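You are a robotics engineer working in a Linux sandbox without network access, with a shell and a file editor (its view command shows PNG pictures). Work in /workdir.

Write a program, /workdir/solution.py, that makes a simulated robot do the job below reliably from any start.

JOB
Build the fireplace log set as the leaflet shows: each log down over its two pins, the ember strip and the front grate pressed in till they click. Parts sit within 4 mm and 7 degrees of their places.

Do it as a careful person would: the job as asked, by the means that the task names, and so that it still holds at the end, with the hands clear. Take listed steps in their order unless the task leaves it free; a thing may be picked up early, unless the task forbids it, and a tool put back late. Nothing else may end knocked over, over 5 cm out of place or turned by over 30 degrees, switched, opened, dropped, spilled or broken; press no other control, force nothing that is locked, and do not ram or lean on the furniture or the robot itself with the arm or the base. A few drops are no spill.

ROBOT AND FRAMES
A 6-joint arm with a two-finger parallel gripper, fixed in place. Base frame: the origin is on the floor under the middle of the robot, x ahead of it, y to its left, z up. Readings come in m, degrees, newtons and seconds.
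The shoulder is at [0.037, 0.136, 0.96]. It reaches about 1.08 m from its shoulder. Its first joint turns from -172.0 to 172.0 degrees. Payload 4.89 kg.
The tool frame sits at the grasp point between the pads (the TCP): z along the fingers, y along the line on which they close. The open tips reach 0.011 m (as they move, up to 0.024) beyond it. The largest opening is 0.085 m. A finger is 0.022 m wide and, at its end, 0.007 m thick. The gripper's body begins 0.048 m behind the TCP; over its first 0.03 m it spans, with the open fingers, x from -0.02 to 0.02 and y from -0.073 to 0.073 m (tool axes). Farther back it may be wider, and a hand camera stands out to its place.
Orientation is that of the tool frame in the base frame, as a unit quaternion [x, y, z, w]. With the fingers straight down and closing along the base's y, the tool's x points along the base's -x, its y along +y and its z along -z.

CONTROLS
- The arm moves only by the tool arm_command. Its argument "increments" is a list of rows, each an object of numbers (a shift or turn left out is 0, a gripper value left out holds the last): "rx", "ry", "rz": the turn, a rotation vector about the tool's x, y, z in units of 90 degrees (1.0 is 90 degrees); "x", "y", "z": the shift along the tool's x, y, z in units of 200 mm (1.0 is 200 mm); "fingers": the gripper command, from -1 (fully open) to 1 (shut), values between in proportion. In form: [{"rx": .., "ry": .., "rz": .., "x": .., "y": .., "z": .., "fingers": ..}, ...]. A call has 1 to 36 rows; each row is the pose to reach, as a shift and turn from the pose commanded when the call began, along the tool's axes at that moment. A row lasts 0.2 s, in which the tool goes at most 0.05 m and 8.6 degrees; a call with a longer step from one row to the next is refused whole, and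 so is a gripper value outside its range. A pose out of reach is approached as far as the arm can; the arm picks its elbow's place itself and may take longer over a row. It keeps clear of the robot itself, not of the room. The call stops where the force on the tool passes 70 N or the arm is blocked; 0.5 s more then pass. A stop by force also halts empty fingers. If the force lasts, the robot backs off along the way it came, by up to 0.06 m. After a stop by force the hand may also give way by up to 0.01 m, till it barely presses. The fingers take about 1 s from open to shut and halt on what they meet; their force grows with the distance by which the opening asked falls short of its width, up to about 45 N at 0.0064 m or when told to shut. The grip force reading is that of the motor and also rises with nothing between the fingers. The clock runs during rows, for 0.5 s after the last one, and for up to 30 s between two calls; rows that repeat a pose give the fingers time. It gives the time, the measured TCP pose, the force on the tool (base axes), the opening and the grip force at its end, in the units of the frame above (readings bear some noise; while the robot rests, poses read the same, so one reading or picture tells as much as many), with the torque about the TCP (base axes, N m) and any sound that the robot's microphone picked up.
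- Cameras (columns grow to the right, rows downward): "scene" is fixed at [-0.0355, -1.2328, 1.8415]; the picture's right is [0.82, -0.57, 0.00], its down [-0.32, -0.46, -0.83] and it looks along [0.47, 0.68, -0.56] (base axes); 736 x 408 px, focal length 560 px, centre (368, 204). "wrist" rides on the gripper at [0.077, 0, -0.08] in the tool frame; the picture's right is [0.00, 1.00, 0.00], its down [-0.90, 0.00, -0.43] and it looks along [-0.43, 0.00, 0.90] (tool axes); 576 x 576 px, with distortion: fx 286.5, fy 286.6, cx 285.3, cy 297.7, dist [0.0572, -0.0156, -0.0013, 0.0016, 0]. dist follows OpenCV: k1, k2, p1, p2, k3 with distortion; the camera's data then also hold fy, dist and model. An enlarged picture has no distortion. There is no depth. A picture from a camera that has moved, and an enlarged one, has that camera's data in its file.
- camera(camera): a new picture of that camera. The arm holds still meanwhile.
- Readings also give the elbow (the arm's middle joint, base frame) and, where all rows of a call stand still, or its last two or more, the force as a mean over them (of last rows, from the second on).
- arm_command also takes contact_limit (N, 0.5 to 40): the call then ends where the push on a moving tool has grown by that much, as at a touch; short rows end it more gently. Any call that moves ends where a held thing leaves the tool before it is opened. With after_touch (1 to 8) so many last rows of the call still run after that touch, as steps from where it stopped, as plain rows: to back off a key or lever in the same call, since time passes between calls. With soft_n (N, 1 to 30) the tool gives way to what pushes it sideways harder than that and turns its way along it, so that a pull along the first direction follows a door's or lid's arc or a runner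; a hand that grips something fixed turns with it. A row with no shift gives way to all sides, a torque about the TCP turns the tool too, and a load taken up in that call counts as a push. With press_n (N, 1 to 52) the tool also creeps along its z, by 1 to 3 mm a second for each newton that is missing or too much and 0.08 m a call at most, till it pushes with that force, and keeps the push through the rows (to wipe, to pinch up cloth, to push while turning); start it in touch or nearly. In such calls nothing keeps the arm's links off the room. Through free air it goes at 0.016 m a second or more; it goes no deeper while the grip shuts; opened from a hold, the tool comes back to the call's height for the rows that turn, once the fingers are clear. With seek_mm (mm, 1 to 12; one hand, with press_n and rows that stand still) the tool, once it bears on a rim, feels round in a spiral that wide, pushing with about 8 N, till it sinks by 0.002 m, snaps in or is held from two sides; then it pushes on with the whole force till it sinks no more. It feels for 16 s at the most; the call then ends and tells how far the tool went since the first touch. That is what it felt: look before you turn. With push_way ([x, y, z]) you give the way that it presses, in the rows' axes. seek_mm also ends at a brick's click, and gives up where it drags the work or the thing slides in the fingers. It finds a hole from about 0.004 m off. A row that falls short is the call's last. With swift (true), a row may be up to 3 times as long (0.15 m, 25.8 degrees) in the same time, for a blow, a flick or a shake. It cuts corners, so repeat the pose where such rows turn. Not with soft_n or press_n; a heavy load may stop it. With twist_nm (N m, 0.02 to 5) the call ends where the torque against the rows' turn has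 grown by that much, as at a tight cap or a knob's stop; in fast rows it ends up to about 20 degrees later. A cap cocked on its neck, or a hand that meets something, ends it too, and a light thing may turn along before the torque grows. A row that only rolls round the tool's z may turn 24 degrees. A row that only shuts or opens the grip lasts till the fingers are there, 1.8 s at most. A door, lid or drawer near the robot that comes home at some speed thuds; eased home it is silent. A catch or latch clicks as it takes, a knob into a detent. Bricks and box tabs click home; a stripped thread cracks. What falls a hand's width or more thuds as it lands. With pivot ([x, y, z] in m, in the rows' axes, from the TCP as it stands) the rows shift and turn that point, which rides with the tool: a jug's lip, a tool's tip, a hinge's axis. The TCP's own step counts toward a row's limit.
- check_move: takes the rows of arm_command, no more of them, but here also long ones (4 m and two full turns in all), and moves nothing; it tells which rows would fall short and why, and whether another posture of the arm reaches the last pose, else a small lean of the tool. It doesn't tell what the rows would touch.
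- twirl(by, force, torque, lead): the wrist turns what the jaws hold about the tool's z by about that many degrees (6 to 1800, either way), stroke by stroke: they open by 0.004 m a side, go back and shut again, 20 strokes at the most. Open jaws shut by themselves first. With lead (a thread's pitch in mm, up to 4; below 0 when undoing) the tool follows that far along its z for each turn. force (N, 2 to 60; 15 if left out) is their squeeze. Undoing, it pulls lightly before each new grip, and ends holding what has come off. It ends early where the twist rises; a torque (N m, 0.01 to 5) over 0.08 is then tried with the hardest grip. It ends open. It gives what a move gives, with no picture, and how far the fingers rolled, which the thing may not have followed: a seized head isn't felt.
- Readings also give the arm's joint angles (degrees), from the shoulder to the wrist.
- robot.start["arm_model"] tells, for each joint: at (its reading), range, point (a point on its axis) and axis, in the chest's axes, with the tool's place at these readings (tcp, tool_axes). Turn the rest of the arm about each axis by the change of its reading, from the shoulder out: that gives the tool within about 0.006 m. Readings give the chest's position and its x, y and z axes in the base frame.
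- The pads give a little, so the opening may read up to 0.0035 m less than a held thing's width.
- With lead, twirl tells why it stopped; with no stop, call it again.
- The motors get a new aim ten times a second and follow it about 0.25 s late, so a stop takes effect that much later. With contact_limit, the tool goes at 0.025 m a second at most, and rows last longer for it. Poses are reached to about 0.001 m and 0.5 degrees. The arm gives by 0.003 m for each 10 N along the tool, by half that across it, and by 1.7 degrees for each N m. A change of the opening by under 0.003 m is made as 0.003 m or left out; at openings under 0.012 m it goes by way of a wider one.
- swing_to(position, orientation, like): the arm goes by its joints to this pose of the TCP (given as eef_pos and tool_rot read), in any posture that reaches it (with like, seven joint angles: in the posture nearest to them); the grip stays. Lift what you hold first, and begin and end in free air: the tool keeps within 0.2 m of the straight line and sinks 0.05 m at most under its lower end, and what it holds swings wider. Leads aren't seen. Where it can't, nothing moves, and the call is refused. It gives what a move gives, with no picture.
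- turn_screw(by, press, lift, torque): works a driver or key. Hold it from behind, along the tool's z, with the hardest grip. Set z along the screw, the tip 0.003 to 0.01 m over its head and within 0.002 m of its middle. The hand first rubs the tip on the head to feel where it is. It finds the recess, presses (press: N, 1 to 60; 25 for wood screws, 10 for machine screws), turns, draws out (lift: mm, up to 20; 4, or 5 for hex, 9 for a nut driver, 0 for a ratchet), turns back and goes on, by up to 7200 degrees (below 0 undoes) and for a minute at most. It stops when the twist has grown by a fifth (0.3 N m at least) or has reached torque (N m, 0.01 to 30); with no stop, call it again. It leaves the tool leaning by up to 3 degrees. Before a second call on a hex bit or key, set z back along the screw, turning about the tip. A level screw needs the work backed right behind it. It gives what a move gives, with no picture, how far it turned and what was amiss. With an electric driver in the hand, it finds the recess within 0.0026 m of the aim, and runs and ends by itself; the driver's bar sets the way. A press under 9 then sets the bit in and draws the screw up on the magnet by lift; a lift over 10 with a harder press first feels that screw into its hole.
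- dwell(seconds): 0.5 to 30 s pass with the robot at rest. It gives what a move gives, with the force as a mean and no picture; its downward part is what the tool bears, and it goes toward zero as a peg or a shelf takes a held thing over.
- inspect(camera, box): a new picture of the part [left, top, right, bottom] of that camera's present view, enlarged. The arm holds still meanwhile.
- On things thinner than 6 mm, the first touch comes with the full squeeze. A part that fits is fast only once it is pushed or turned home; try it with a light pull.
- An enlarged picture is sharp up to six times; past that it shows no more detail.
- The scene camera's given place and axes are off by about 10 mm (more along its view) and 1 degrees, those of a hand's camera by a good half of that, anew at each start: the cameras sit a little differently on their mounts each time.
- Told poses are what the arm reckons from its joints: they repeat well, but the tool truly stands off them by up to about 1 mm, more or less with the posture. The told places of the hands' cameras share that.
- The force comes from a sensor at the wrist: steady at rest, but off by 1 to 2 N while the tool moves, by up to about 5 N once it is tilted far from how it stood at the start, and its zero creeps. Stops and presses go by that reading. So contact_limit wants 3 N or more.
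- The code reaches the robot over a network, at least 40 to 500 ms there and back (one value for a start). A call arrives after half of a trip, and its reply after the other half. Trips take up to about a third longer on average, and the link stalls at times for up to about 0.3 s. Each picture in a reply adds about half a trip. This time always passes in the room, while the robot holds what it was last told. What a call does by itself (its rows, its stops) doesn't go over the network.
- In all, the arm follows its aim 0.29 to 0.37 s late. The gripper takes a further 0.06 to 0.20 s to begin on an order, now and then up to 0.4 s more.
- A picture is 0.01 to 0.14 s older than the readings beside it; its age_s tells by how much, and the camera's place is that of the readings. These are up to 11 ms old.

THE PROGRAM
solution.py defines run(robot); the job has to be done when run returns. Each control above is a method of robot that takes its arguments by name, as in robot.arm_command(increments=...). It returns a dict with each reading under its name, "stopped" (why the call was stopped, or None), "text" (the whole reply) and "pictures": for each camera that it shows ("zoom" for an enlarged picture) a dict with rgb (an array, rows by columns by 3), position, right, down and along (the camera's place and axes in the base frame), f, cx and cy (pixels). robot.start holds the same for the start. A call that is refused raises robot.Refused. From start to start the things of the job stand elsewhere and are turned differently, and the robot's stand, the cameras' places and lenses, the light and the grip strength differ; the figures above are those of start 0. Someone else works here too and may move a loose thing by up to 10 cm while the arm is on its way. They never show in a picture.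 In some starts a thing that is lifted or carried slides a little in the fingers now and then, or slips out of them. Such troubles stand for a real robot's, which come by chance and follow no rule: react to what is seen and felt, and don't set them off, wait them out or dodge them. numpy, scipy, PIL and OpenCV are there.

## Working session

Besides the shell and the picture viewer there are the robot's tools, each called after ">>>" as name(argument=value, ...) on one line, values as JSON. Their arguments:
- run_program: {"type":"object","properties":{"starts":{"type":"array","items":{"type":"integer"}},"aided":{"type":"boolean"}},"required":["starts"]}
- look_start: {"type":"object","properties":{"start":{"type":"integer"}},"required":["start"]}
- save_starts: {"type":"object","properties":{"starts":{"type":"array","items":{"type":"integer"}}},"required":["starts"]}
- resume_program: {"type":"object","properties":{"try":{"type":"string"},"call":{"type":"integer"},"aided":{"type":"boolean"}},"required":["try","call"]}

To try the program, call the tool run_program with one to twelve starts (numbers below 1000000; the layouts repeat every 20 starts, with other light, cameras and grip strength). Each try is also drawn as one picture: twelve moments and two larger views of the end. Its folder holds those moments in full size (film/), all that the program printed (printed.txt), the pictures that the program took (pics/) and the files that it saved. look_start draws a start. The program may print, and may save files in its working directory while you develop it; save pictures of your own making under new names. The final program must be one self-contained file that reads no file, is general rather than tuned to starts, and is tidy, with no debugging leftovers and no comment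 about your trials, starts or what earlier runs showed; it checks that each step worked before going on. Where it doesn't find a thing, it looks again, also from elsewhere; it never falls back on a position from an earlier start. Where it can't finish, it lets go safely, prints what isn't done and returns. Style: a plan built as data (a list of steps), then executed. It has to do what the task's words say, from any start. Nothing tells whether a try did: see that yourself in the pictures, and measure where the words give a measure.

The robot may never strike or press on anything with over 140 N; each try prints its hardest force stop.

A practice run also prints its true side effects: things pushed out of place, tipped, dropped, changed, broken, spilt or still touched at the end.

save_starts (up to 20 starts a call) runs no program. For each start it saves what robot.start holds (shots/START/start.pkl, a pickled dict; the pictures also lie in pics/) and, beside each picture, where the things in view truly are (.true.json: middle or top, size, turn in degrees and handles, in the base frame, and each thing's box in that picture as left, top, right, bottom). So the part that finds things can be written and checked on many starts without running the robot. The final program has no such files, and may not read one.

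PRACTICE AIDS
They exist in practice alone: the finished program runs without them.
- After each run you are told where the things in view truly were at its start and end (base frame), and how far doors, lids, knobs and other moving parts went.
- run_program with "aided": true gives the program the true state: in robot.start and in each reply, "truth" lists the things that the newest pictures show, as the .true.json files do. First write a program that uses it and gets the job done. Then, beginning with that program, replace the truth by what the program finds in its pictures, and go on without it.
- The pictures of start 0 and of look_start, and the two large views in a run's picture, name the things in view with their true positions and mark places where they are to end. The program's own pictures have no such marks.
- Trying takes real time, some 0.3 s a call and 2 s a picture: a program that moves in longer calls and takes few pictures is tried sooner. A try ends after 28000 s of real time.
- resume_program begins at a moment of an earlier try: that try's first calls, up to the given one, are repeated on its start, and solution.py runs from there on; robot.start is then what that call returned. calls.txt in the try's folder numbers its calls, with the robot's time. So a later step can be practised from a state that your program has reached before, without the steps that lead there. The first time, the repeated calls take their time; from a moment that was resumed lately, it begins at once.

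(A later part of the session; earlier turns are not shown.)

View /workdir/runs/004_start2/leafall.png

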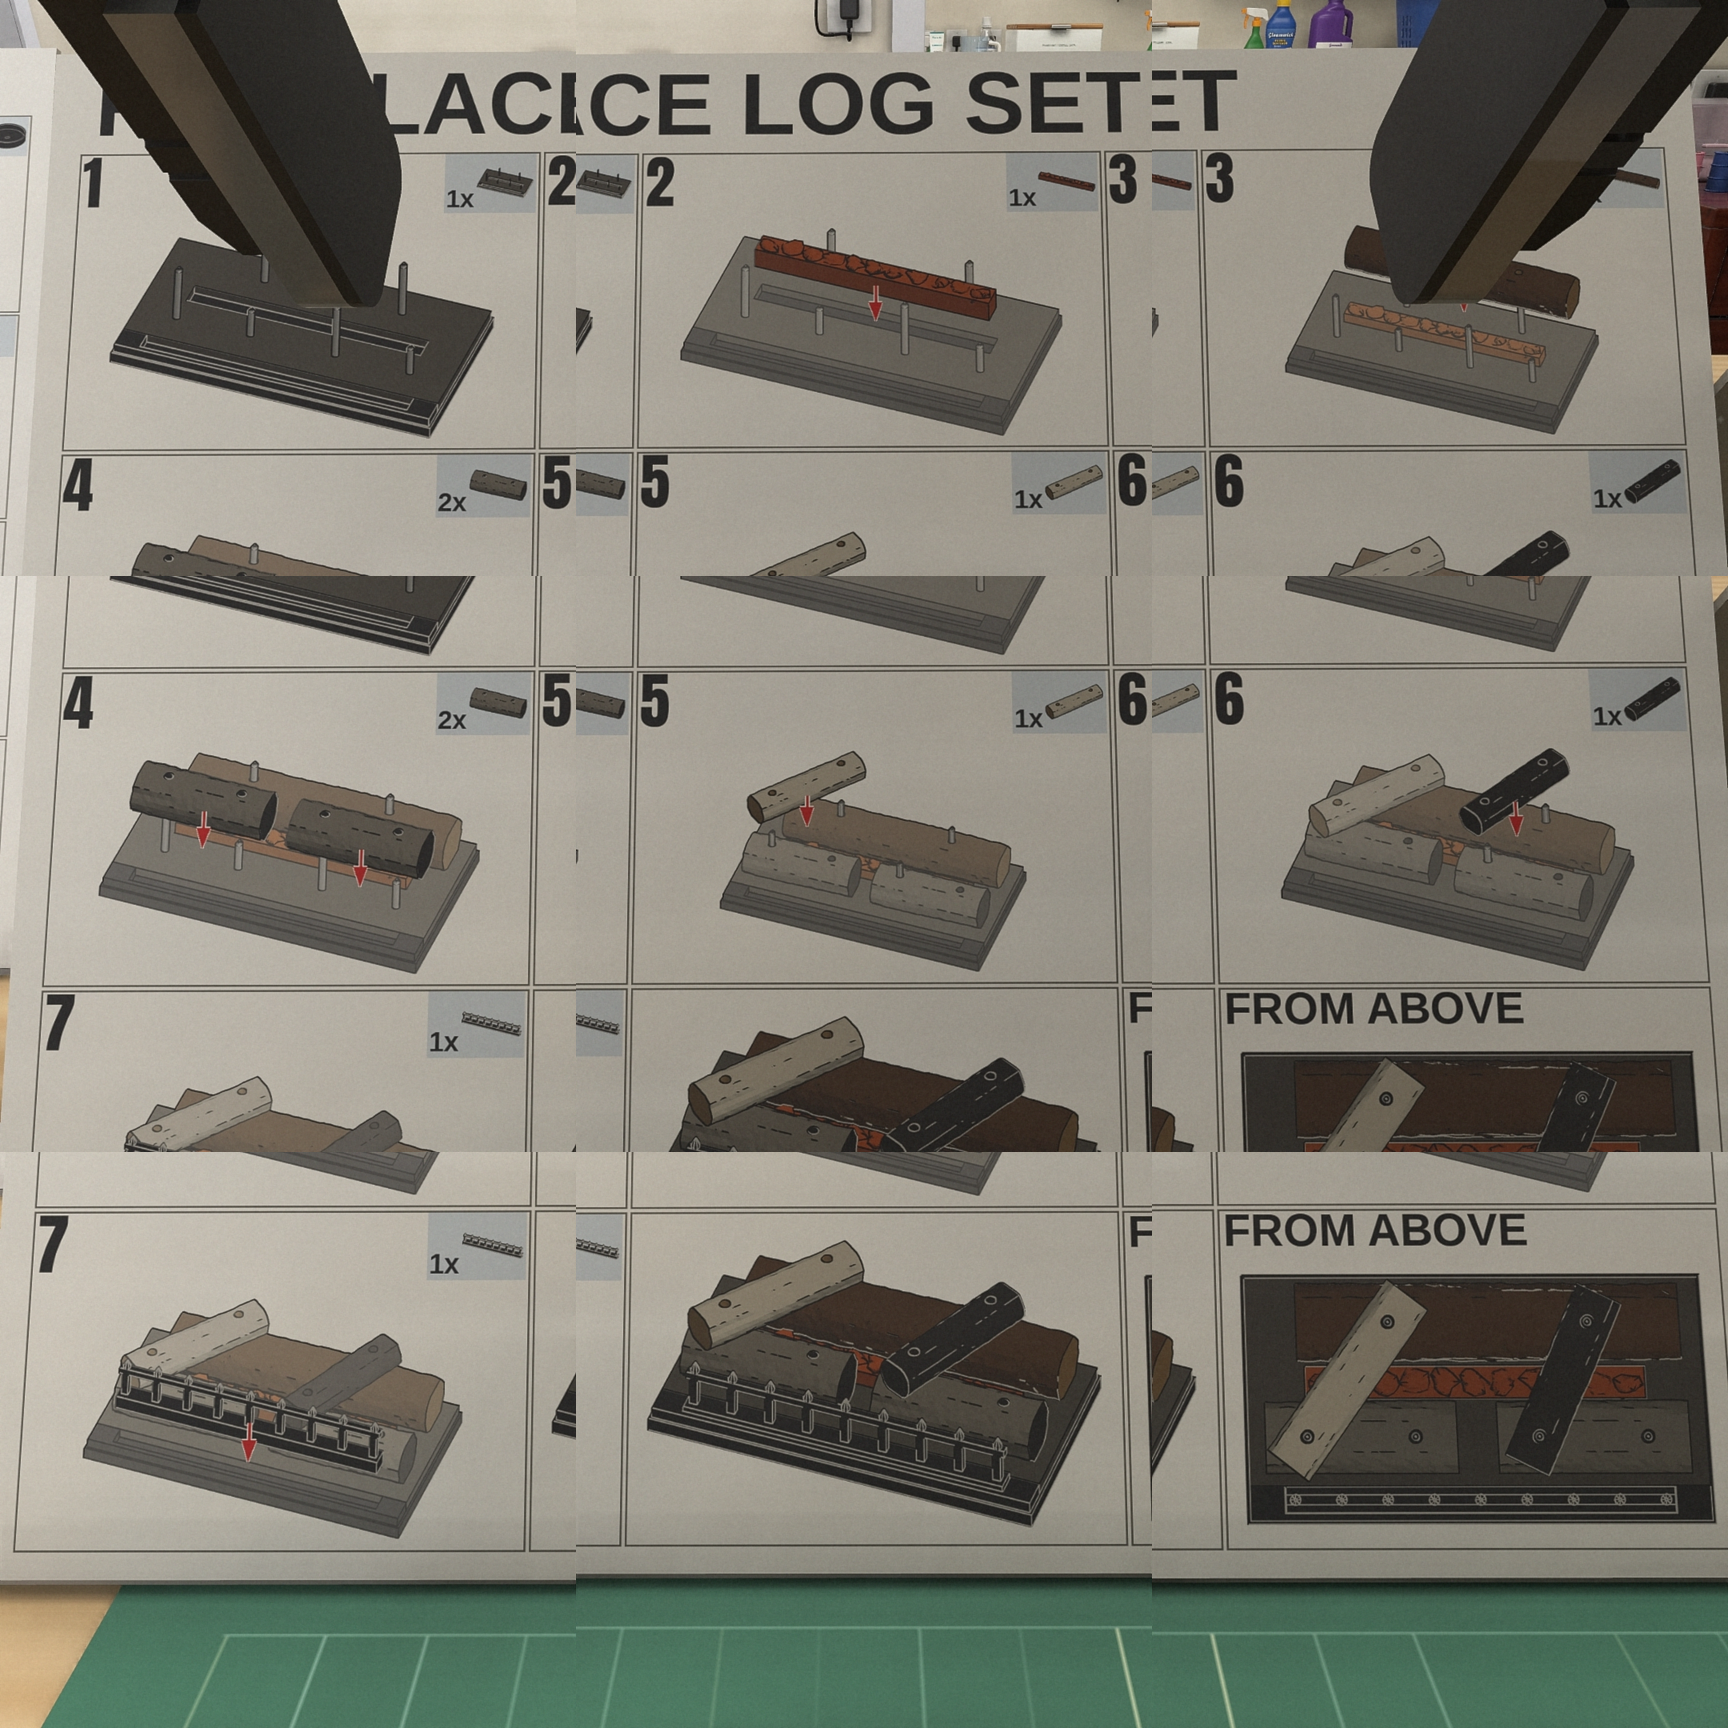

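View /workdir/runs/004_start2/m.png

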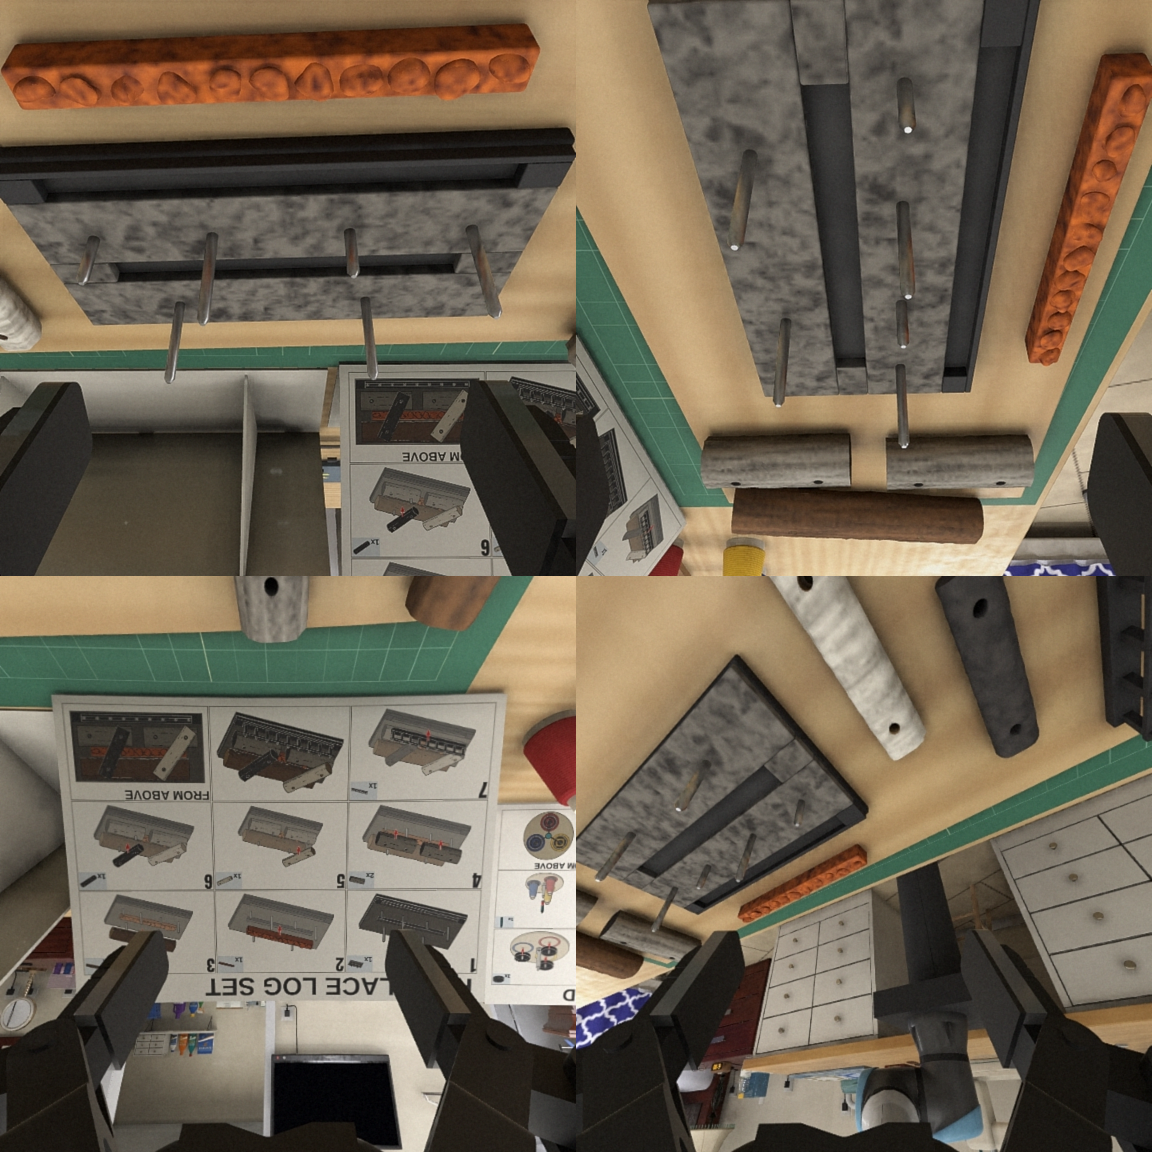

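```bash
cd /workdir; cat > dev/base.py <<'EOF'
import numpy as np, cv2, pickle, json
from scipy.spatial.transform import Rotation as Rot

DOWN = np.diag([-1.0, 1.0, -1.0])
def rz(a): return Rot.from_euler('z', a, degrees=True).as_matrix()
def ry(a): return Rot.from_euler('y', a, degrees=True).as_matrix()
def rx(a): return Rot.from_euler('x', a, degrees=True).as_matrix()
def split(R):
    q = Rot.from_matrix(R @ DOWN).as_quat()
    if q[3] < 0: q = -q
    yaw = np.degrees(2*np.arctan2(q[2], q[3]))
    return yaw, Rot.from_matrix(rz(-yaw) @ R @ DOWN).as_rotvec(degrees=True)
def join(yaw, tilt): return rz(yaw) @ Rot.from_rotvec(tilt, degrees=True).as_matrix() @ DOWN
def proj(pic, P):
    d = np.asarray(P) - pic['position']
    x, y, z = d @ pic['right'], d @ pic['down'], d @ pic['along']
    return np.array([pic['cx'] + pic['f'] * x / z, pic['cy'] + pic['f'] * y / z])
def fing(w): return float(np.clip(1 - 2*w/0.085, -1, 1))

class Arm:
    def __init__(s, robot):
        s.r = robot; s.last = robot.start; s.n = 0; s.log=[]
    @property
    def p(s): return np.array(s.last['eef_pos'], float)
    @property
    def R(s): return Rot.from_quat(s.last['tool_rot']).as_matrix()
    def go(s, p, R=None, grip=None, step=0.04, hold=1, **kw):
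        if R is None: R = s.R
        for _ in range(4):
            p0, R0 = s.p, s.R
            y0, t0 = split(R0); y1, t1 = split(R)
            d = R0.T @ (np.array(p) - p0)
            n = int(max(np.linalg.norm(d)/step, np.hypot(y1-y0, np.linalg.norm(t1-t0))/7.5))+1
            rows = []
            for i in range(1, min(n,36-hold)+1):
                a = d*i/n/0.2; b = Rot.from_matrix(R0.T @ join(y0+(y1-y0)*i/n, t0+(t1-t0)*i/n)).as_rotvec(degrees=True)/90
                row = dict(x=a[0], y=a[1], z=a[2], rx=b[0], ry=b[1], rz=b[2])
                if grip is not None: row['fingers'] = grip
                rows.append({k: float(v) for k, v in row.items()})
            rows += [rows[-1]]*hold
            s.last = s.r.arm_command(increments=rows, **kw)
            if n <= 36-hold: break
        return s.last
    def grip(s, g):
        s.last = s.r.arm_command(increments=[dict(fingers=float(g))]*2)
        return s.last
    def say(s, tag):
        l = s.last
        extra = [x for x in l['text'].split('\n') if not x.startswith(('clock','eef_pos','tool_rot','contact_force','torque','grip_','joint','elbow','chest'))]
        print(tag, l['clock'], l['eef_pos'], np.round(split(s.R)[0],1), np.round(split(s.R)[1][:2],1), 'F', l['contact_force'], 'T', l['torque'], 'w', l['grip_width'], l['grip_force'], extra)
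    def keep(s, pic, tag, rep=None):
        d = dict(pic); d['eef'] = s.p; d['R'] = s.R; d['truth'] = (rep or {}).get('truth'); d['grip']=s.last['grip_width']; d['joints']=s.last['joint angles']
        pickle.dump(d, open(f'{tag}.pkl', 'wb'))
        cv2.imwrite(f'{tag}.png', pic['rgb'][..., ::-1])
        s.truth = d['truth']
        return pic
    def shot(s, tag, cam='wrist'):
        rep = s.r.camera(camera=cam)
        return s.keep(rep['pictures'][cam], tag, rep)
    def zoom(s, tag, box, cam='wrist'):
        rep = s.r.inspect(camera=cam, box=[int(np.clip(v,0,576 if cam=='wrist' else (736,408)[i%2])) for i,v in enumerate(box)])
        return s.keep(rep['pictures']['zoom'], tag, rep)
    def view(a, tag, P, R, dist, half, full=True):
        along = R @ np.array([-0.43, 0, 0.903])
        cam = np.array(P) - along*dist
        tcp = cam - R @ np.array([0.077, 0, -0.08])
        r = a.go(tcp, R, hold=2); a.say(tag)
        if full: a.shot(tag)
        if half: a.zoom(tag+'z', [288-half, 288-half, 288+half, 288+half])
EOF
cat dev/base.py > solution.py; cat >> solution.py <<'EOF'

def run(robot):
    a = Arm(robot)
    T = {t['name']: t for t in robot.start['truth']}
    print(T['front grate'], T['ember strip'])
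    b = np.array(T['log bed']['centre'])
    a.go([a.p[0], a.p[1], 1.05])
    for k,(yaw,t,d) in enumerate([(0,0,.3),(0,20,.33),(0,-25,.3),(45,0,.3),(90,0,.33),(90,-25,.33),(140,0,.3),(-45,0,.3),(-90,0,.33),(-90,20,.33),(-140,0,.3)]):
        a.view(f'bed{k}', b, rz(yaw) @ ry(t) @ DOWN, d, 170)
    g = np.array(T['front grate']['centre'])
    a.view('grate', g, rz(-90) @ ry(-25) @ DOWN, 0.28, 150)
    a.zoom('gratezz', [240,240,336,336])
    a.view('grate1', g, rz(-90) @ ry(15) @ DOWN, 0.28, 150)
    a.zoom('grate1zz', [240,240,336,336])
    a.view('grate2', g-[.1,0,0], ry(-35) @ DOWN, 0.22, 70)
    a.view('birch', T['birch log']['centre'], ry(-15) @ DOWN, 0.25, 130)
    a.view('ember', T['ember strip']['centre'], ry(-15) @ DOWN, 0.25, 140)
    a.view('front', np.array(T['back log']['centre'])+[-.06,-.04,0], ry(-25) @ DOWN, 0.3, 100)
EOF
```

```text
(no output)
```

>>> run_program(starts=[2,15], aided=true)

```text
start 2: the program ran to its end; ended at 64 s after 54 calls; force stops 0; side effects: none; picture: runs/005_start2/film.png
truly, at the start (base frame, m): log bed middle [0.774, -0.052, 0.79], turned -88.0 degrees; back log middle [0.777, 0.334, 0.77], turned -8.0 degrees; front log middle [0.69, 0.21, 0.77], turned 2.0 degrees; front log middle [0.845, 0.205, 0.77], turned 2.0 degrees; birch log middle [0.812, -0.266, 0.764], turned 2.0 degrees; charred log middle [0.754, -0.338, 0.764], turned 2.0 degrees; ember strip middle [0.652, -0.057, 0.763], turned -88.0 degrees; front grate middle [0.787, -0.407, 0.776], turned 2.0 degrees
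truly, at the end (base frame, m): log bed middle [0.774, -0.052, 0.79], turned -88.0 degrees; back log middle [0.777, 0.334, 0.77], turned -8.0 degrees; front log middle [0.69, 0.21, 0.77], turned 2.0 degrees; front log middle [0.845, 0.205, 0.77], turned 2.0 degrees; birch log middle [0.812, -0.266, 0.764], turned 2.0 degrees; ember strip middle [0.652, -0.057, 0.763], turned -88.0 degrees; front grate middle [0.787, -0.407, 0.776], turned 2.0 degrees; yellow thread cone middle [0.92, 0.51, 0.79], turned -90.0 degrees; plywood board middle [0.774, -0.052, 0.746], turned -88.0 degrees
w': -88.0, 'tilt': 0, 'foot_top_z': [0.75, 0.776]}
bed0 4.1 [0.7216, -0.0522, 0.9802] -0.1 [0. 0.] F [-0.4, 0.7, 0.3] T [-0.1, -0.06, 0.0] w 0.0853 0.2 ['mean force: [0.38, 0.22, 0.08]']
bed1 6.7 [0.7877, -0.0508, 1.0171] 0.1 [ 0.1 19.9] F [-0.2, 0.6, 0.6] T [-0.08, -0.07, 0.04] w 0.0853 0.0 ['mean force: [-0.17, 0.88, 1.32]']
bed2 9.9 [0.6462, -0.0526, 0.9413] 0.1 [ -0.  -24.8] F [-0.9, -0.3, -0.6] T [0.01, -0.11, 0.0] w 0.0853 0.1 ['mean force: [-1.28, -0.2, -0.24]']
bed3 13.4 [0.7374, -0.0886, 0.9811] 44.9 [0. 0.] F [-0.6, 0.7, 0.3] T [-0.1, -0.08, -0.01] w 0.0853 0.0 ['mean force: [-0.16, 0.53, 0.3]']
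bed4 16.8 [0.7738, -0.1172, 1.0079] 89.8 [0.2 0. ] F [-0.7, 0.3, -0.2] T [-0.06, -0.1, -0.01] w 0.0853 0.1 ['mean force: [-0.44, 0.45, -0.04]']
bed5 19.7 [0.7743, -0.2034, 0.9599] 90.2 [ -0.4 -25. ] F [-1.4, 1.6, 0.9] T [-0.28, -0.16, -0.07] w 0.0853 0.0 ['mean force: [-1.13, 1.63, 0.91]']
bed6 23.3 [0.8142, -0.0853, 0.9809] 140.0 [ 0.  -0.1] F [0.0, 0.3, 0.3] T [-0.04, -0.01, 0.0] w 0.0853 0.0 ['mean force: [0.01, 0.19, 0.05]']
bed7 30.4 [0.7375, -0.0149, 0.9808] -44.7 [-0.3  0. ] F [0.2, 0.3, 0.6] T [-0.05, 0.02, -0.01] w 0.0853 0.0 ['mean force: [-0.05, 0.39, 0.09]']
bed8 33.8 [0.7743, 0.0126, 1.0079] -90.3 [0.2 0.1] F [-0.6, 0.3, 0.2] T [-0.04, -0.09, -0.01] w 0.0853 0.1 ['mean force: [-0.48, 0.22, 0.04]']
bed9 36.6 [0.7737, -0.066, 1.018] -89.9 [-0.2 20. ] F [-1.3, 1.5, 0.3] T [-0.22, -0.15, -0.05] w 0.0853 0.1 ['mean force: [-1.46, 1.35, 0.4]']
bed10 40.3 [0.8135, -0.0183, 0.9803] -140.0 [0. 0.] F [0.5, 0.4, 0.6] T [-0.06, 0.07, 0.01] w 0.0853 0.1 ['mean force: [-0.04, 0.36, 0.2]']
grate 43.9 [0.7863, -0.2941, 0.9142] -90.1 [  0.2 -25. ] F [0.9, -0.2, -0.2] T [-0.02, 0.11, -0.07] w 0.0853 0.2 ['mean force: [1.08, -0.82, -0.1]']
grate1 47.5 [0.7872, -0.4102, 0.9541] -90.0 [ 0.1 14.9] F [-1.3, 0.8, 0.6] T [-0.12, -0.16, -0.03] w 0.0853 0.0 ['mean force: [-1.03, 1.15, 1.0]']
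grate2 52.8 [0.605, -0.407, 0.8643] -0.2 [  0.3 -35.1] F [-1.1, -0.2, -0.3] T [-0.03, -0.1, 0.0] w 0.0853 0.0 ['mean force: [-1.29, 0.05, 0.06]']
birch 56.0 [0.744, -0.2649, 0.8959] 0.0 [ -0.2 -14.7] F [-0.7, -0.1, -0.6] T [-0.01, -0.1, -0.01] w 0.0853 0.1 ['mean force: [-0.39, 0.19, -0.49]']
ember 59.5 [0.5841, -0.0578, 0.8954] 0.2 [  0.1 -15.2] F [-0.7, 0.0, -0.1] T [-0.03, -0.07, -0.01] w 0.0853 0.1 ['mean force: [-1.29, 0.39, -0.11]']
front 63.3 [0.5901, 0.2939, 0.921] -0.1 [  0. -25.] F [-1.1, -0.5, -0.4] T [0.03, -0.14, 0.01] w 0.0853 0.0 ['mean force: [-0.89, 0.24, -0.51]']

start 15: the program ran to its end; ended at 61 s after 54 calls; force stops 0; side effects: none; picture: runs/005_start15/film.png
truly, at the start (base frame, m): log bed middle [0.822, -0.104, 0.79], turned -91.0 degrees; back log middle [0.826, 0.246, 0.77], turned -1.0 degrees; front log middle [0.75, 0.162, 0.77], turned -1.0 degrees; front log middle [0.905, 0.15, 0.77], turned -1.0 degrees; birch log middle [0.85, -0.319, 0.764], turned -1.0 degrees; charred log middle [0.789, -0.388, 0.764], turned -1.0 degrees; ember strip middle [0.684, -0.062, 0.76], turned -73.0 degrees; front grate middle [0.811, -0.471, 0.756], turned 164.0 degrees; plywood board middle [0.822, -0.104, 0.746], turned -91.0 degrees
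truly, at the end (base frame, m): log bed middle [0.822, -0.104, 0.79], turned -91.0 degrees; back log middle [0.826, 0.246, 0.77], turned -1.0 degrees; front log middle [0.75, 0.162, 0.77], turned -1.0 degrees; front log middle [0.905, 0.15, 0.77], turned -1.0 degrees; birch log middle [0.85, -0.319, 0.764], turned -1.0 degrees; charred log middle [0.789, -0.388, 0.764], turned -1.0 degrees; ember strip middle [0.684, -0.062, 0.76], turned -73.0 degrees; front grate middle [0.811, -0.471, 0.756], turned 164.0 degrees; plywood board middle [0.822, -0.104, 0.746], turned -91.0 degrees; yellow thread cone middle [0.97, 0.46, 0.79], turned -90.0 degrees
 -0.64]']
bed1 6.1 [0.8343, -0.1035, 1.0156] 0.1 [-0.1 18.9] F [0.1, -0.4, -0.7] T [0.01, 0.03, 0.01] w 0.0851 0.0 ['out of reach, approached as far as the arm can: row 3 (row 3: the arm is stretched; short by 0.003 m and 1.0 degrees)']
bed2 9.7 [0.6925, -0.1036, 0.9416] -0.1 [  0.3 -24.8] F [0.6, 1.4, -1.3] T [-0.14, 0.02, -0.12] w 0.0851 0.0 ['mean force: [0.57, 1.17, -0.73]']
bed3 13.0 [0.7852, -0.1408, 0.9811] 44.9 [0.  0.1] F [0.8, 0.4, -0.1] T [-0.08, 0.1, 0.0] w 0.0851 0.1 ['mean force: [0.49, 0.46, -0.12]']
bed4 16.3 [0.8217, -0.1695, 1.008] 89.8 [0.2 0. ] F [0.2, -0.3, -0.1] T [0.02, 0.03, 0.02] w 0.0851 0.1 ['mean force: [0.23, -0.31, -0.04]']
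bed5 19.1 [0.8222, -0.2549, 0.96] 89.9 [ -0.3 -24.8] F [-0.4, 1.4, 0.1] T [-0.22, -0.06, -0.02] w 0.0851 0.1 ['mean force: [-0.54, 1.73, -0.4]']
bed6 22.6 [0.8619, -0.1368, 0.981] 140.4 [-0.  -0.3] F [0.4, 0.2, -0.4] T [-0.04, 0.03, 0.02] w 0.0851 0.1 ['mean force: [0.54, -0.04, -0.31]']
bed7 29.6 [0.785, -0.0671, 0.9805] -45.0 [0. 0.] F [0.7, -0.3, 0.0] T [0.04, 0.06, 0.02] w 0.0851 0.1 ['mean force: [0.89, -0.33, -0.1]']
bed8 32.7 [0.8222, -0.0397, 1.0081] -89.8 [ 0.2 -0.2] F [0.3, -0.1, -0.5] T [0.01, 0.03, -0.02] w 0.0851 0.1 ['mean force: [0.51, 0.07, -0.44]']
bed9 35.2 [0.8217, -0.1174, 1.0175] -90.2 [ 0.2 20.3] F [-0.1, 1.4, -1.5] T [-0.14, -0.02, -0.02] w 0.0851 0.0 ['mean force: [-0.28, 1.33, -0.94]']
bed10 38.7 [0.861, -0.0704, 0.9798] -140.1 [-0.  -0.1] F [0.9, 0.4, -0.4] T [-0.08, 0.12, 0.0] w 0.0851 0.0 ['mean force: [0.66, 0.14, -0.25]']
grate 42.3 [0.8116, -0.3595, 0.8956] -89.7 [ -0.3 -25.2] F [1.8, -1.3, 0.5] T [0.2, 0.21, -0.11] w 0.0851 0.1 ['mean force: [1.71, -1.94, 0.5]']
grate1 45.4 [0.8108, -0.4559, 0.9273] -90.2 [0.3 8.8] F [0.7, 0.3, -0.8] T [-0.04, 0.1, 0.02] w 0.0851 0.1 ['out of reach, approached as far as the arm can: row 6 (row 6: joint 3 at its end (1 is at the shoulder); short by 0.019 m and 6.0 degrees)']
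grate2 50.5 [0.6287, -0.4708, 0.8438] 0.1 [ -0.2 -35.3] F [1.3, 1.3, -1.4] T [-0.09, 0.04, -0.17] w 0.0851 0.0 ['mean force: [0.82, 1.25, -1.2]']
birch 53.6 [0.7829, -0.3186, 0.8958] 0.0 [  0.2 -14.7] F [0.6, 0.2, -0.6] T [0.0, 0.06, -0.01] w 0.0851 0.0 ['mean force: [0.86, 0.56, -0.71]']
ember 57.2 [0.6166, -0.0627, 0.8934] -0.1 [  0.1 -14.9] F [0.7, 0.6, -0.5] T [-0.06, 0.06, -0.06] w 0.0851 0.0 ['mean force: [0.38, 1.05, -0.87]']
front 60.5 [0.6377, 0.2069, 0.9204] 0.5 [ -0.3 -24.8] F [1.5, 0.3, -0.9] T [0.0, 0.13, -0.05] w 0.0851 0.1 ['mean force: [1.36, 1.0, -0.84]']
```

```bash
cd /workdir; cat > dev/mont.py <<'EOF'
import sys,cv2,numpy as np
out,cols,size=sys.argv[1],int(sys.argv[2]),int(sys.argv[3])
ims=[]
for f in sys.argv[4:]:
    im=cv2.imread(f)
    s=size/im.shape[1]; im=cv2.resize(im,None,fx=s,fy=s,interpolation=cv2.INTER_AREA)
    im=(255*(im/255.)**0.75).astype(np.uint8)
    cv2.putText(im,f.split('/')[-1][:-4],(3,13),0,0.45,(0,255,255),1)
    ims.append(im)
h=max(i.shape[0] for i in ims)
ims=[cv2.copyMakeBorder(i,0,h-i.shape[0],0,size-i.shape[1],0) for i in ims]
while len(ims)%cols: ims.append(ims[0]*0)
cv2.imwrite(out,np.vstack([np.hstack(ims[i:i+cols]) for i in range(0,len(ims),cols)]))
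EOF
A=runs/005_start2; B=runs/005_start15; python3 dev/mont.py pics/m.png 3 520 $A/gratez.png $A/gratezz.png $A/grate2z.png $B/grate1z.png $B/grate1zz.png $B/grate2z.png $A/birchz.png $B/emberz.png $A/frontz.png; python3 -c "
import pickle
d=pickle.load(open('$B/grate1zz.pkl','rb')); d.pop('rgb'); print(d)"
```

```text
{'position': array([ 0.8094, -0.3912,  1.0172]), 'right': array([ 1.    , -0.0033,  0.003 ]), 'down': array([-0.0041, -0.958 ,  0.2867]), 'along': array([ 0.002 , -0.2867, -0.9581]), 'f': 1723.0, 'cx': 271.9, 'cy': 345.9, 'age_s': 0.049, 'eef': array([ 0.8108, -0.4559,  0.9273]), 'R': array([[ 0.00238826,  0.99998   ,  0.00585663],
       [ 0.98833074, -0.00325235,  0.15228845],
       [ 0.15230445,  0.00542459, -0.98831874]]), 'truth': [{'name': 'log bed', 'centre': [0.822, -0.104, 0.79], 'size': [0.3, 0.156, 0.08], 'yaw': -91.0, 'tilt': 0, 'foot_top_z': [0.75, 0.83]}, {'name': 'back log', 'centre': [0.826, 0.246, 0.77], 'size': [0.25, 0.048, 0.04], 'yaw': -1.0, 'tilt': 0, 'foot_top_z': [0.75, 0.79]}, {'name': 'front log', 'centre': [0.75, 0.162, 0.77], 'size': [0.124, 0.045, 0.04], 'yaw': -1.0, 'tilt': 0, 'foot_top_z': [0.75, 0.79]}, {'name': 'front log', 'centre': [0.905, 0.15, 0.77], 'size': [0.124, 0.045, 0.04], 'yaw': -1.0, 'tilt': 0, 'foot_top_z': [0.75, 0.79]}, {'name': 'birch log', 'centre': [0.85, -0.319, 0.764], 'size': [0.135, 0.033, 0.028], 'yaw': -1.0, 'tilt': 0, 'foot_top_z': [0.75, 0.778]}, {'name': 'charred log', 'centre': [0.789, -0.388, 0.764], 'size': [0.12, 0.031, 0.027], 'yaw': -1.0, 'tilt': 0, 'foot_top_z': [0.75, 0.777]}, {'name': 'ember strip', 'centre': [0.684, -0.062, 0.76], 'size': [0.22, 0.02, 0.026], 'yaw': -73.0, 'tilt': 90, 'foot_top_z': [0.75, 0.77]}, {'name': 'front grate', 'centre': [0.811, -0.471, 0.756], 'size': [0.25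, 0.016, 0.051], 'yaw': 164.0, 'tilt': 98, 'foot_top_z': [0.745, 0.768]}, {'name': 'plywood board', 'centre': [0.822, -0.104, 0.746], 'size': [0.8, 0.31, 0.009], 'yaw': -91.0, 'tilt': 0, 'foot_top_z': [0.741, 0.75]}, {'name': 'helicopter leaflet', 'centre': [1.139, -0.27, 0.873], 'size': [0.42, 0.193, 0.265], 'yaw': 90.0, 'tilt': 0, 'foot_top_z': [0.74, 1.005]}], 'grip': 0.0851, 'joints': [-41.9, 73.2, 0.0, 3.1, 70.5, 83.2, 48.0]}
```

View /workdir/pics/m.png

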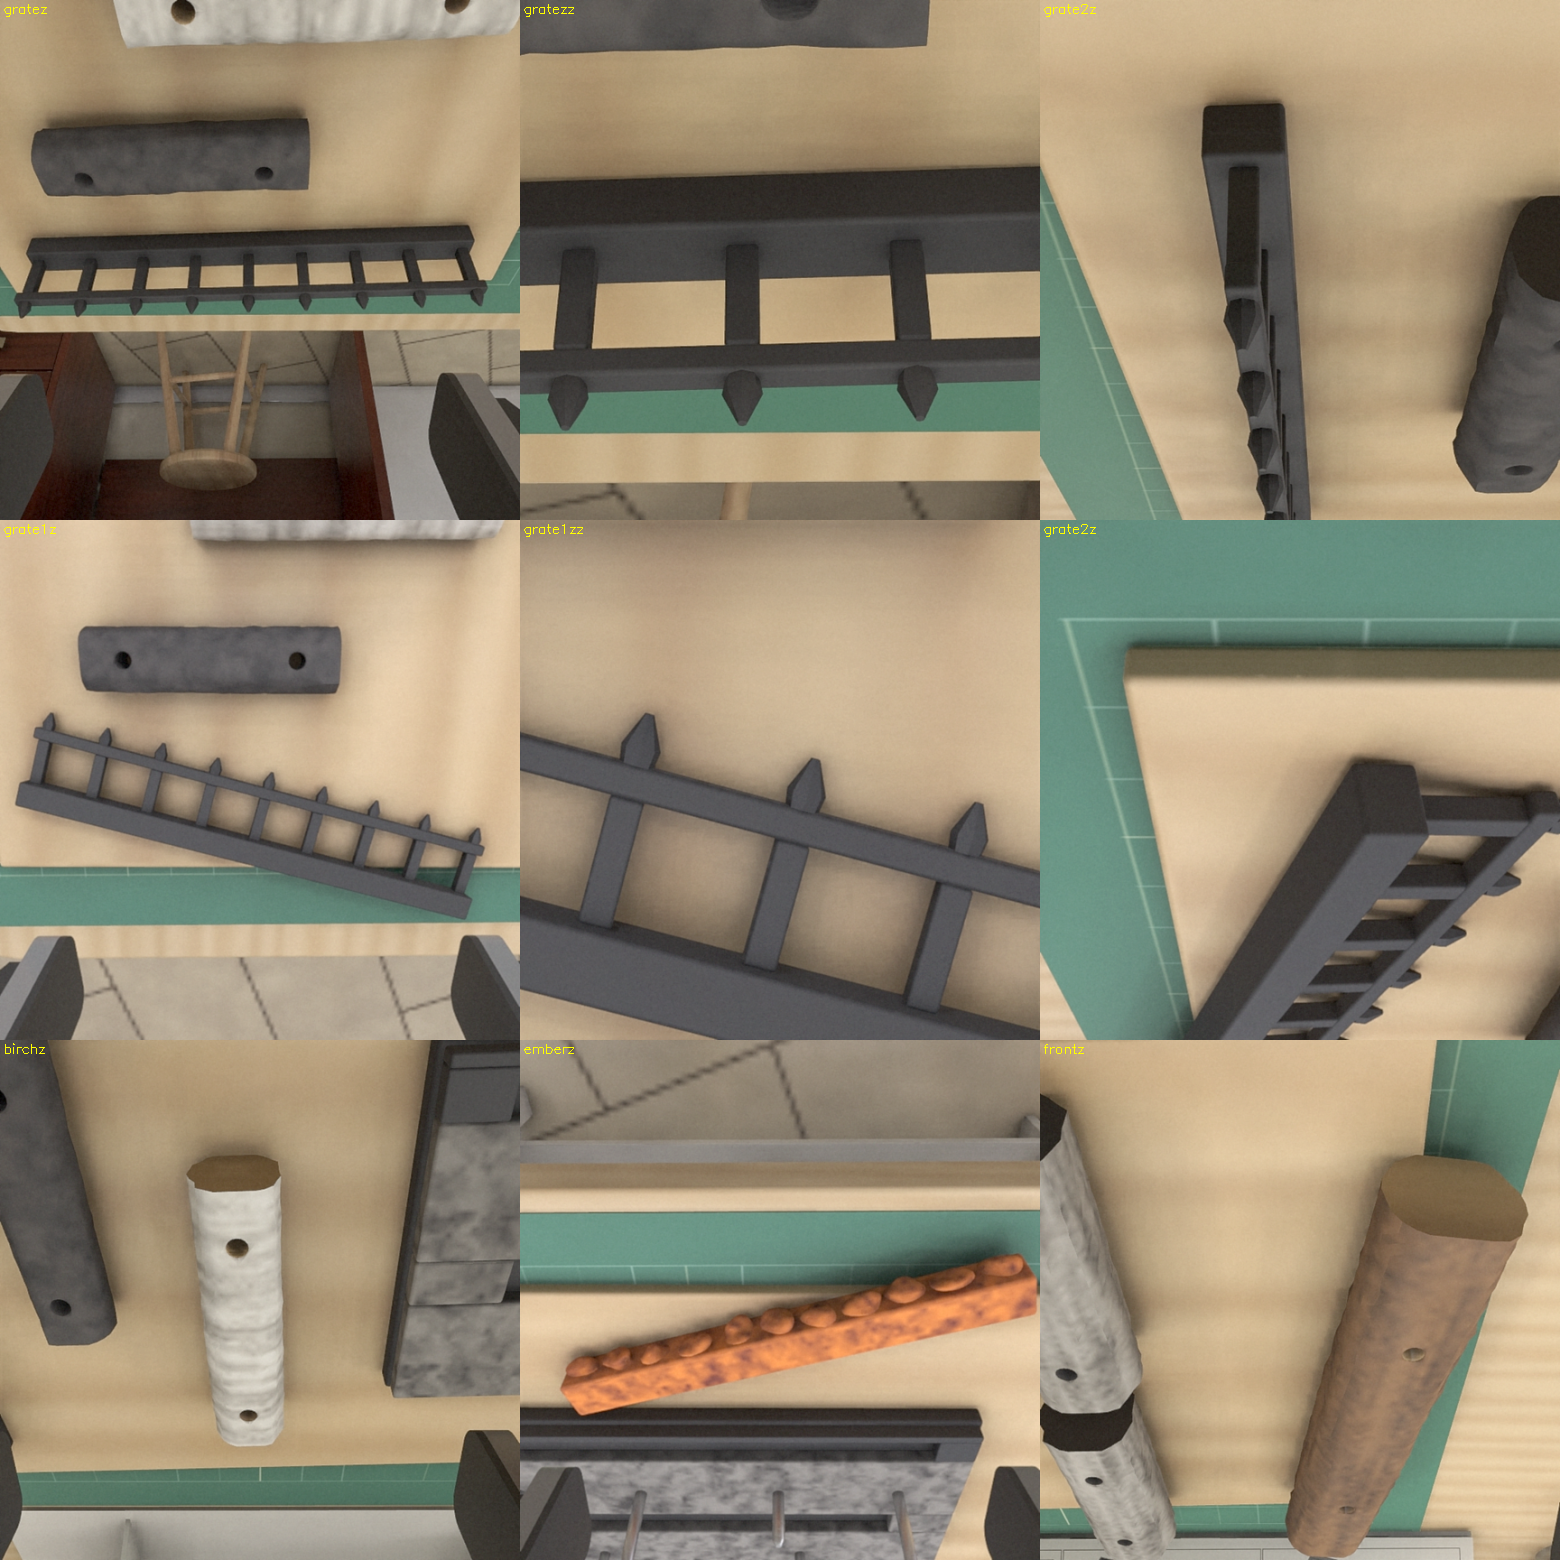

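```bash
cd /workdir; cat > dev/ba.py <<'EOF'
import numpy as np, cv2, pickle, sys, time
from scipy.spatial.transform import Rotation as Rot
from scipy.optimize import least_squares
np.set_printoptions(precision=4, suppress=True, linewidth=160)
def load(f): return pickle.load(open(f,'rb'))
def cam(p, m=np.zeros(7)):
    A = np.array([p['right'],p['down'],p['along']]).T
    u,_,v = np.linalg.svd(A); A=u@v
    return p['position'] + A@m[:3], A@Rot.from_rotvec(m[3:6]).as_matrix(), p['f']*(1+m[6])
def proj(p,P,m=np.zeros(7)):
    c,A,f = cam(p,m); d=(np.asarray(P)-c)@A
    return d[...,:2]/d[...,2:]*f+[p['cx']-.5,p['cy']-.5]
def rays(p,uv,m=np.zeros(7)):
    c,A,f=cam(p,m); x=(np.asarray(uv,float)-[p['cx']-.5,p['cy']-.5])/f
    d=np.concatenate([x,np.ones(x.shape[:-1]+(1,))],-1)@A.T
    return c,d/np.linalg.norm(d,axis=-1,keepdims=True)
def hit(p,uv,z,m=np.zeros(7)):
    c,d=rays(p,uv,m); return c+d*((z-c[2])/d[...,2:])
def ortho(p,b,yaw,z,m,hx=.16,hy=.09,res=.0005):
    xs=np.arange(-hx,hx+1e-9,res); ys=np.arange(hy,-hy-1e-9,-res)
    X,Y=np.meshgrid(xs,ys); c,s=np.cos(np.radians(yaw)),np.sin(np.radians(yaw))
    P=np.stack([b[0]+c*X-s*Y,b[1]+s*X+c*Y,X*0+z],-1)
    uv=proj(p,P,m).astype(np.float32)
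    return cv2.remap(p['rgb'],uv[...,0],uv[...,1],cv2.INTER_CUBIC),uv,P
def solve(pics,b,yaw,free_f=True,z0=.77):
    m=np.zeros(7); z=z0
    for it,rad in enumerate([40,6,4]):
        O=[ortho(p,b,yaw,z,m) for p in pics]
        G=[cv2.cvtColor(o[0],cv2.COLOR_RGB2GRAY).astype(np.float32) for o in O]
        G=[cv2.GaussianBlur(g,(0,0),1)-cv2.GaussianBlur(g,(0,0),8) for g in G]
        obs=[]
        pts=[(int(320+x*2),int(180-y*2)) for y in (62,46,30,-12,-40) for x in range(-135,136,18)]
        h=14
        for k,(u,v) in enumerate(pts):
            T=G[0][v-h:v+h+1,u-h:u+h+1]
            for i,g in enumerate(G):
                g=cv2.copyMakeBorder(g,60,60,60,60,0)
                S=cv2.matchTemplate(g[v-h-rad+60:v+h+rad+61,u-h-rad+60:u+h+rad+61],T,cv2.TM_CCOEFF_NORMED)
                _,s,_,(a,c)=cv2.minMaxLoc(S)
                if s<.85 or min(a,c)==0 or max(a,c)==2*rad: continue
                da=.5*(S[c,a-1]-S[c,a+1])/(S[c,a-1]-2*s+S[c,a+1]); dc=.5*(S[c-1,a]-S[c+1,a])/(S[c-1,a]-2*s+S[c+1,a])
                uu,vv=u+a-rad+da,v+c-rad+dc
                from scipy.ndimage import map_coordinates as mc
                obs.append((k,i,mc(O[i][1][...,0],[[vv],[uu]],order=1)[0],mc(O[i][1][...,1],[[vv],[uu]],order=1)[0]))
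        obs=np.array(obs); K=obs[:,0].astype(int); I=obs[:,1].astype(int)
        def res(x):
            mm=np.r_[x[:6],x[6]*free_f]
            W=np.zeros((len(obs),2))
            for i,p in enumerate(pics): W[I==i]=hit(p,obs[I==i,2:],x[7],mm)[:,:2]
            M=np.stack([np.bincount(K,W[:,j])/np.maximum(np.bincount(K),1) for j in (0,1)],1)
            return np.r_[(W-M[K]).ravel()*1000,x[:7]*1]
        r=least_squares(res,np.r_[m,z],loss='soft_l1',f_scale=.3,x_scale=.001)
        m=np.r_[r.x[:6],r.x[6]*free_f]; z=r.x[7]; e=r.fun[:-7].reshape(-1,2)
    print('n',len(obs),'t mm',m[:3]*1000,'rot deg',np.degrees(m[3:6]),'f',m[6],'z',z,'med',np.median(np.abs(e)))
    return m,z,np.array([np.median(e[I==i],0) for i in range(len(pics))])
if __name__=='__main__':
  for d in ['runs/005_start2','runs/005_start15']:
    pics=[load(f'{d}/bed{k}z.pkl') for k in range(11)]
    t=pics[0]['truth'][0]
    for ff in (False,True):
        m,z,e=solve(pics,t['centre'],t['yaw'],ff); print(e.T)
        if not ff: pickle.dump((m,z),open(d+'/cal.pkl','wb'))
    m,z,e=solve([pics[i] for i in (0,4,8,2)],t['centre'],t['yaw'],False)
    p=load(f'{d}/bed0.pkl'); print(p['f'],p['cx'],p['cy'],pics[0]['f'],pics[0]['cx'],pics[0]['cy'])
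    for p in pics[:11:2]:
        c,A,f=cam(p); print(p['R'].T@(c-p['eef'])*1000, Rot.from_matrix(p['R'].T@A).as_euler('zyx',degrees=True))
EOF
python3 dev/ba.py; python3 -c "import cv2,scipy,numpy;print(cv2.__version__,scipy.__version__,numpy.__version__)"
```

```text
n 733 t mm [2.5322 1.8503 5.7293] rot deg [0.0834 0.2722 0.1817] f 0.0 z 0.7700889553180286 med 0.09775213199200716
[[-0.0789  0.0614  0.1679 -0.1029 -0.0653 -0.0644 -0.143  -0.0617  0.3064 -0.1329  0.1465]
 [-0.0272 -0.1785 -0.1532  0.0656  0.1125 -0.1549  0.1668  0.0661  0.0598  0.0143  0.0912]]
n 733 t mm [2.5425 1.8255 5.6452] rot deg [0.0793 0.2701 0.1826] f 0.0006233704125536101 z 0.7700897306143538 med 0.09909596800189088
[[-0.0793  0.0645  0.1707 -0.1068 -0.073  -0.0626 -0.1408 -0.0624  0.307  -0.1358  0.1463]
 [-0.0225 -0.1759 -0.1539  0.0654  0.1078 -0.1511  0.1655  0.0662  0.063   0.0134  0.0905]]
n 279 t mm [4.1176 2.7138 8.4526] rot deg [ 0.1858 -0.0253  0.4497] f -0.0 z 0.77073483975883 med 0.07880678282135012
286.5 285.3 297.7 494.0 284.2 303.3
[ 78.402    0.9432 -79.2   ] [ 89.903  -25.6375  -0.0418]
[ 78.2281   0.6871 -80.0334] [ 89.9067 -25.5262  -0.0118]
[ 76.204    1.4093 -79.496 ] [ 90.0106 -25.4609   0.182 ]
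[ 75.3673   0.1498 -79.6417] [ 89.9816 -25.4409   0.06  ]
[ 77.9076  -0.9034 -79.3935] [ 90.0035 -25.5134  -0.0375]
[ 76.9553  -1.4993 -79.8   ] [ 89.8626 -25.453   -0.0905]
n 711 t mm [-3.2833 -6.1616 -2.8065] rot deg [ 0.8179 -0.0182  0.0231] f 0.0 z 0.7689313109357094 med 0.1296556484472371
[[-0.1664  0.1723 -0.1177 -0.0698  0.0128 -0.0209  0.0148 -0.0784  0.1836 -0.1406  0.3033]
 [-0.1376 -0.0976 -0.0312 -0.0141 -0.0747  0.365   0.2317  0.2643 -0.128  -0.0306 -0.2001]]
n 708 t mm [-3.2471 -6.2069 -2.9697] rot deg [ 0.8058 -0.0236  0.0204] f 0.0023329302672516 z 0.7689574591110396 med 0.13225115809822885
[[-0.1688  0.1821 -0.1085 -0.0681  0.0113 -0.0275  0.0199 -0.0784  0.1909 -0.1455  0.3022]
 [-0.1453 -0.1087 -0.0299 -0.0208 -0.0718  0.3453  0.2379  0.2643 -0.1184 -0.0254 -0.1952]]
n 273 t mm [-2.8381 -6.463  -6.1268] rot deg [ 0.7741 -0.1061  0.0883] f 0.0 z 0.7686786114263263 med 0.08621154509796947
286.5 285.3 297.7 494.0 284.2 303.3
[ 78.3586   0.2414 -79.2441] [ 89.9677 -25.46    -0.0585]
[ 78.1876   0.1586 -80.124 ] [ 89.9424 -25.3448  -0.0862]
[ 76.5048   1.7079 -79.2952] [ 89.9414 -25.4939   0.0338]
[ 75.3801   0.4804 -79.5357] [ 89.8829 -25.4442  -0.0833]
[ 77.381   -1.5567 -79.3242] [ 89.8835 -25.5162  -0.0963]
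[ 76.2779  -1.2248 -79.2427] [ 89.8755 -25.5394  -0.129 ]
4.12.0 1.16.1 2.3.5
```

```bash
cd /workdir; cat > dev/t1.py <<'EOF'
from ba import *
for d in ['../runs/005_start2','../runs/005_start15']:
    pics=[load(f'{d}/bed{k}z.pkl') for k in range(11)]
    t=pics[0]['truth'][0]
    a=np.radians(25.47)
    N=np.array([[0,1,0],[-np.cos(a),0,-np.sin(a)],[-np.sin(a),0,np.cos(a)]]).T
    Q=[]
    for p in pics:
        c,A,f=cam(p); R=A@N.T
        off=c-(p['eef']+R@[.077,0,-.08]); print(off*1000, p['joints'], p['age_s'])
        q=dict(p); q['position']=c-off; Q.append(q)
    m,z,e=solve(Q,t['centre'],t['yaw'],False); print(e.T)
    m,z=load(d+'/cal.pkl')
    im=np.mean([ortho(p,t['centre'],t['yaw'],z,m,res=.00025)[0] for p in pics],0)
    cv2.imwrite(f'../pics/o{d[-1]}.png',(255*(im[...,::-1]/255)**.6))
EOF
cd dev; python3 t1.py
```

```text
[-1.1665  1.0631 -0.5746] [-16.2, 24.8, 0.0, 83.7, 108.4, 90.0, -16.1] 0.049
[-1.1907  0.5742 -0.526 ] [-13.1, 47.9, 0.0, 37.2, 65.7, 94.4, -12.4] 0.021
[-1.0907  0.7585 -0.3841] [-22.1, 10.8, 0.0, 119.9, 154.0, 80.9, -20.4] 0.048
[-1.2434  0.8692 -0.3103] [-18.8, 27.3, 0.0, 79.6, 106.9, 90.0, -63.6] 0.041
[-1.1479  0.7865 -0.5126] [-20.0, 32.1, 0.0, 68.2, 100.2, 90.0, -109.8] 0.044
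[-1.1241  1.0189 -0.6013] [-33.2, 41.7, 0.0, 59.2, 86.7, 69.1, -126.1] 0.049
[-1.2702  0.9642 -0.3943] [-16.6, 38.1, 0.0, 62.4, 100.3, 90.0, -156.6] 0.041
[-1.1695  0.8353 -0.3631] [-12.6, 26.7, 0.0, 80.6, 107.2, 90.3, 32.1] 0.02
[-0.846   0.8526 -0.5506] [-9.8, 30.6, 0.0, 70.6, 101.4, 89.9, 80.6] 0.023
[-1.2217  0.8447 -0.8396] [-22.3, 32.9, 0.0, 65.6, 90.4, 71.7, 66.3] 0.035
[-0.8441  0.9739 -0.2227] [-11.6, 37.3, 0.0, 63.9, 101.1, 90.0, 128.3] 0.037
n 743 t mm [3.1428 1.8019 4.1437] rot deg [0.0855 0.1698 0.2715] f 0.0 z 0.7702912255152149 med 0.06826882306459892
[[ 0.0115  0.0618  0.0928 -0.0689 -0.0271 -0.1046  0.0196 -0.0239  0.0059 -0.0477  0.0039]
 [-0.2245  0.0457 -0.0237 -0.0067  0.1708 -0.1262 -0.0194  0.1386  0.0193  0.0499 -0.0223]]
[-1.3742  0.3413 -0.7673] [-19.1, 32.1, 0.0, 72.3, 104.3, 90.1, -19.0] 0.049
[-2.8023  0.2789 -0.7313] [-15.9, 65.5, 0.0, 3.6, 51.0, 95.2, -15.1] 0.044
[-1.218   0.3184 -0.6106] [-25.5, 17.1, 0.0, 111.3, 150.9, 79.4, -23.2] 0.053
[-1.4963  0.4742 -0.7792] [-21.4, 35.0, 0.0, 67.5, 102.5, 90.1, -66.3] 0.029
[-1.697   0.5333 -0.6679] [-22.4, 40.9, 0.0, 53.7, 94.5, 90.0, -112.3] 0.048
[-1.4733  0.7522 -0.5304] [-34.3, 53.3, 0.0, 38.0, 77.0, 69.5, -126.8] 0.034
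[-1.6478  0.4967 -0.4921] [-19.2, 47.2, 0.0, 46.5, 93.6, 89.9, -159.6] 0.033
[-1.3292  0.81   -0.9547] [-15.9, 33.5, 0.0, 70.1, 103.6, 90.0, 29.1] 0.044
[-1.3501  0.311  -0.6182] [-13.0, 37.9, 0.0, 58.9, 97.0, 90.1, 76.8] 0.037
[-1.4634  0.528  -0.7411] [-24.6, 42.0, 0.0, 50.4, 83.9, 71.5, 64.2] 0.028
[-1.2506  0.2179 -0.6615] [-14.6, 45.4, 0.0, 49.9, 95.3, 90.1, 125.5] 0.031
n 733 t mm [-2.9369 -6.6338 -1.7062] rot deg [ 0.8    -0.0626 -0.0036] f -0.0 z 0.7687810001653627 med 0.12827449386253534
[[-0.3484  1.1156 -0.0686 -0.1908  0.0481 -0.2386  0.0596 -0.1889  0.0072 -0.2117 -0.0031]
 [-0.0092  0.0646  0.0978 -0.0014 -0.2065  0.2796 -0.0156 -0.1758 -0.0328  0.1071 -0.0628]][ WARN:0@2.200] global loadsave.cpp:1063 imwrite_ Unsupported depth image for selected encoder is fallbacked to CV_8U.
```

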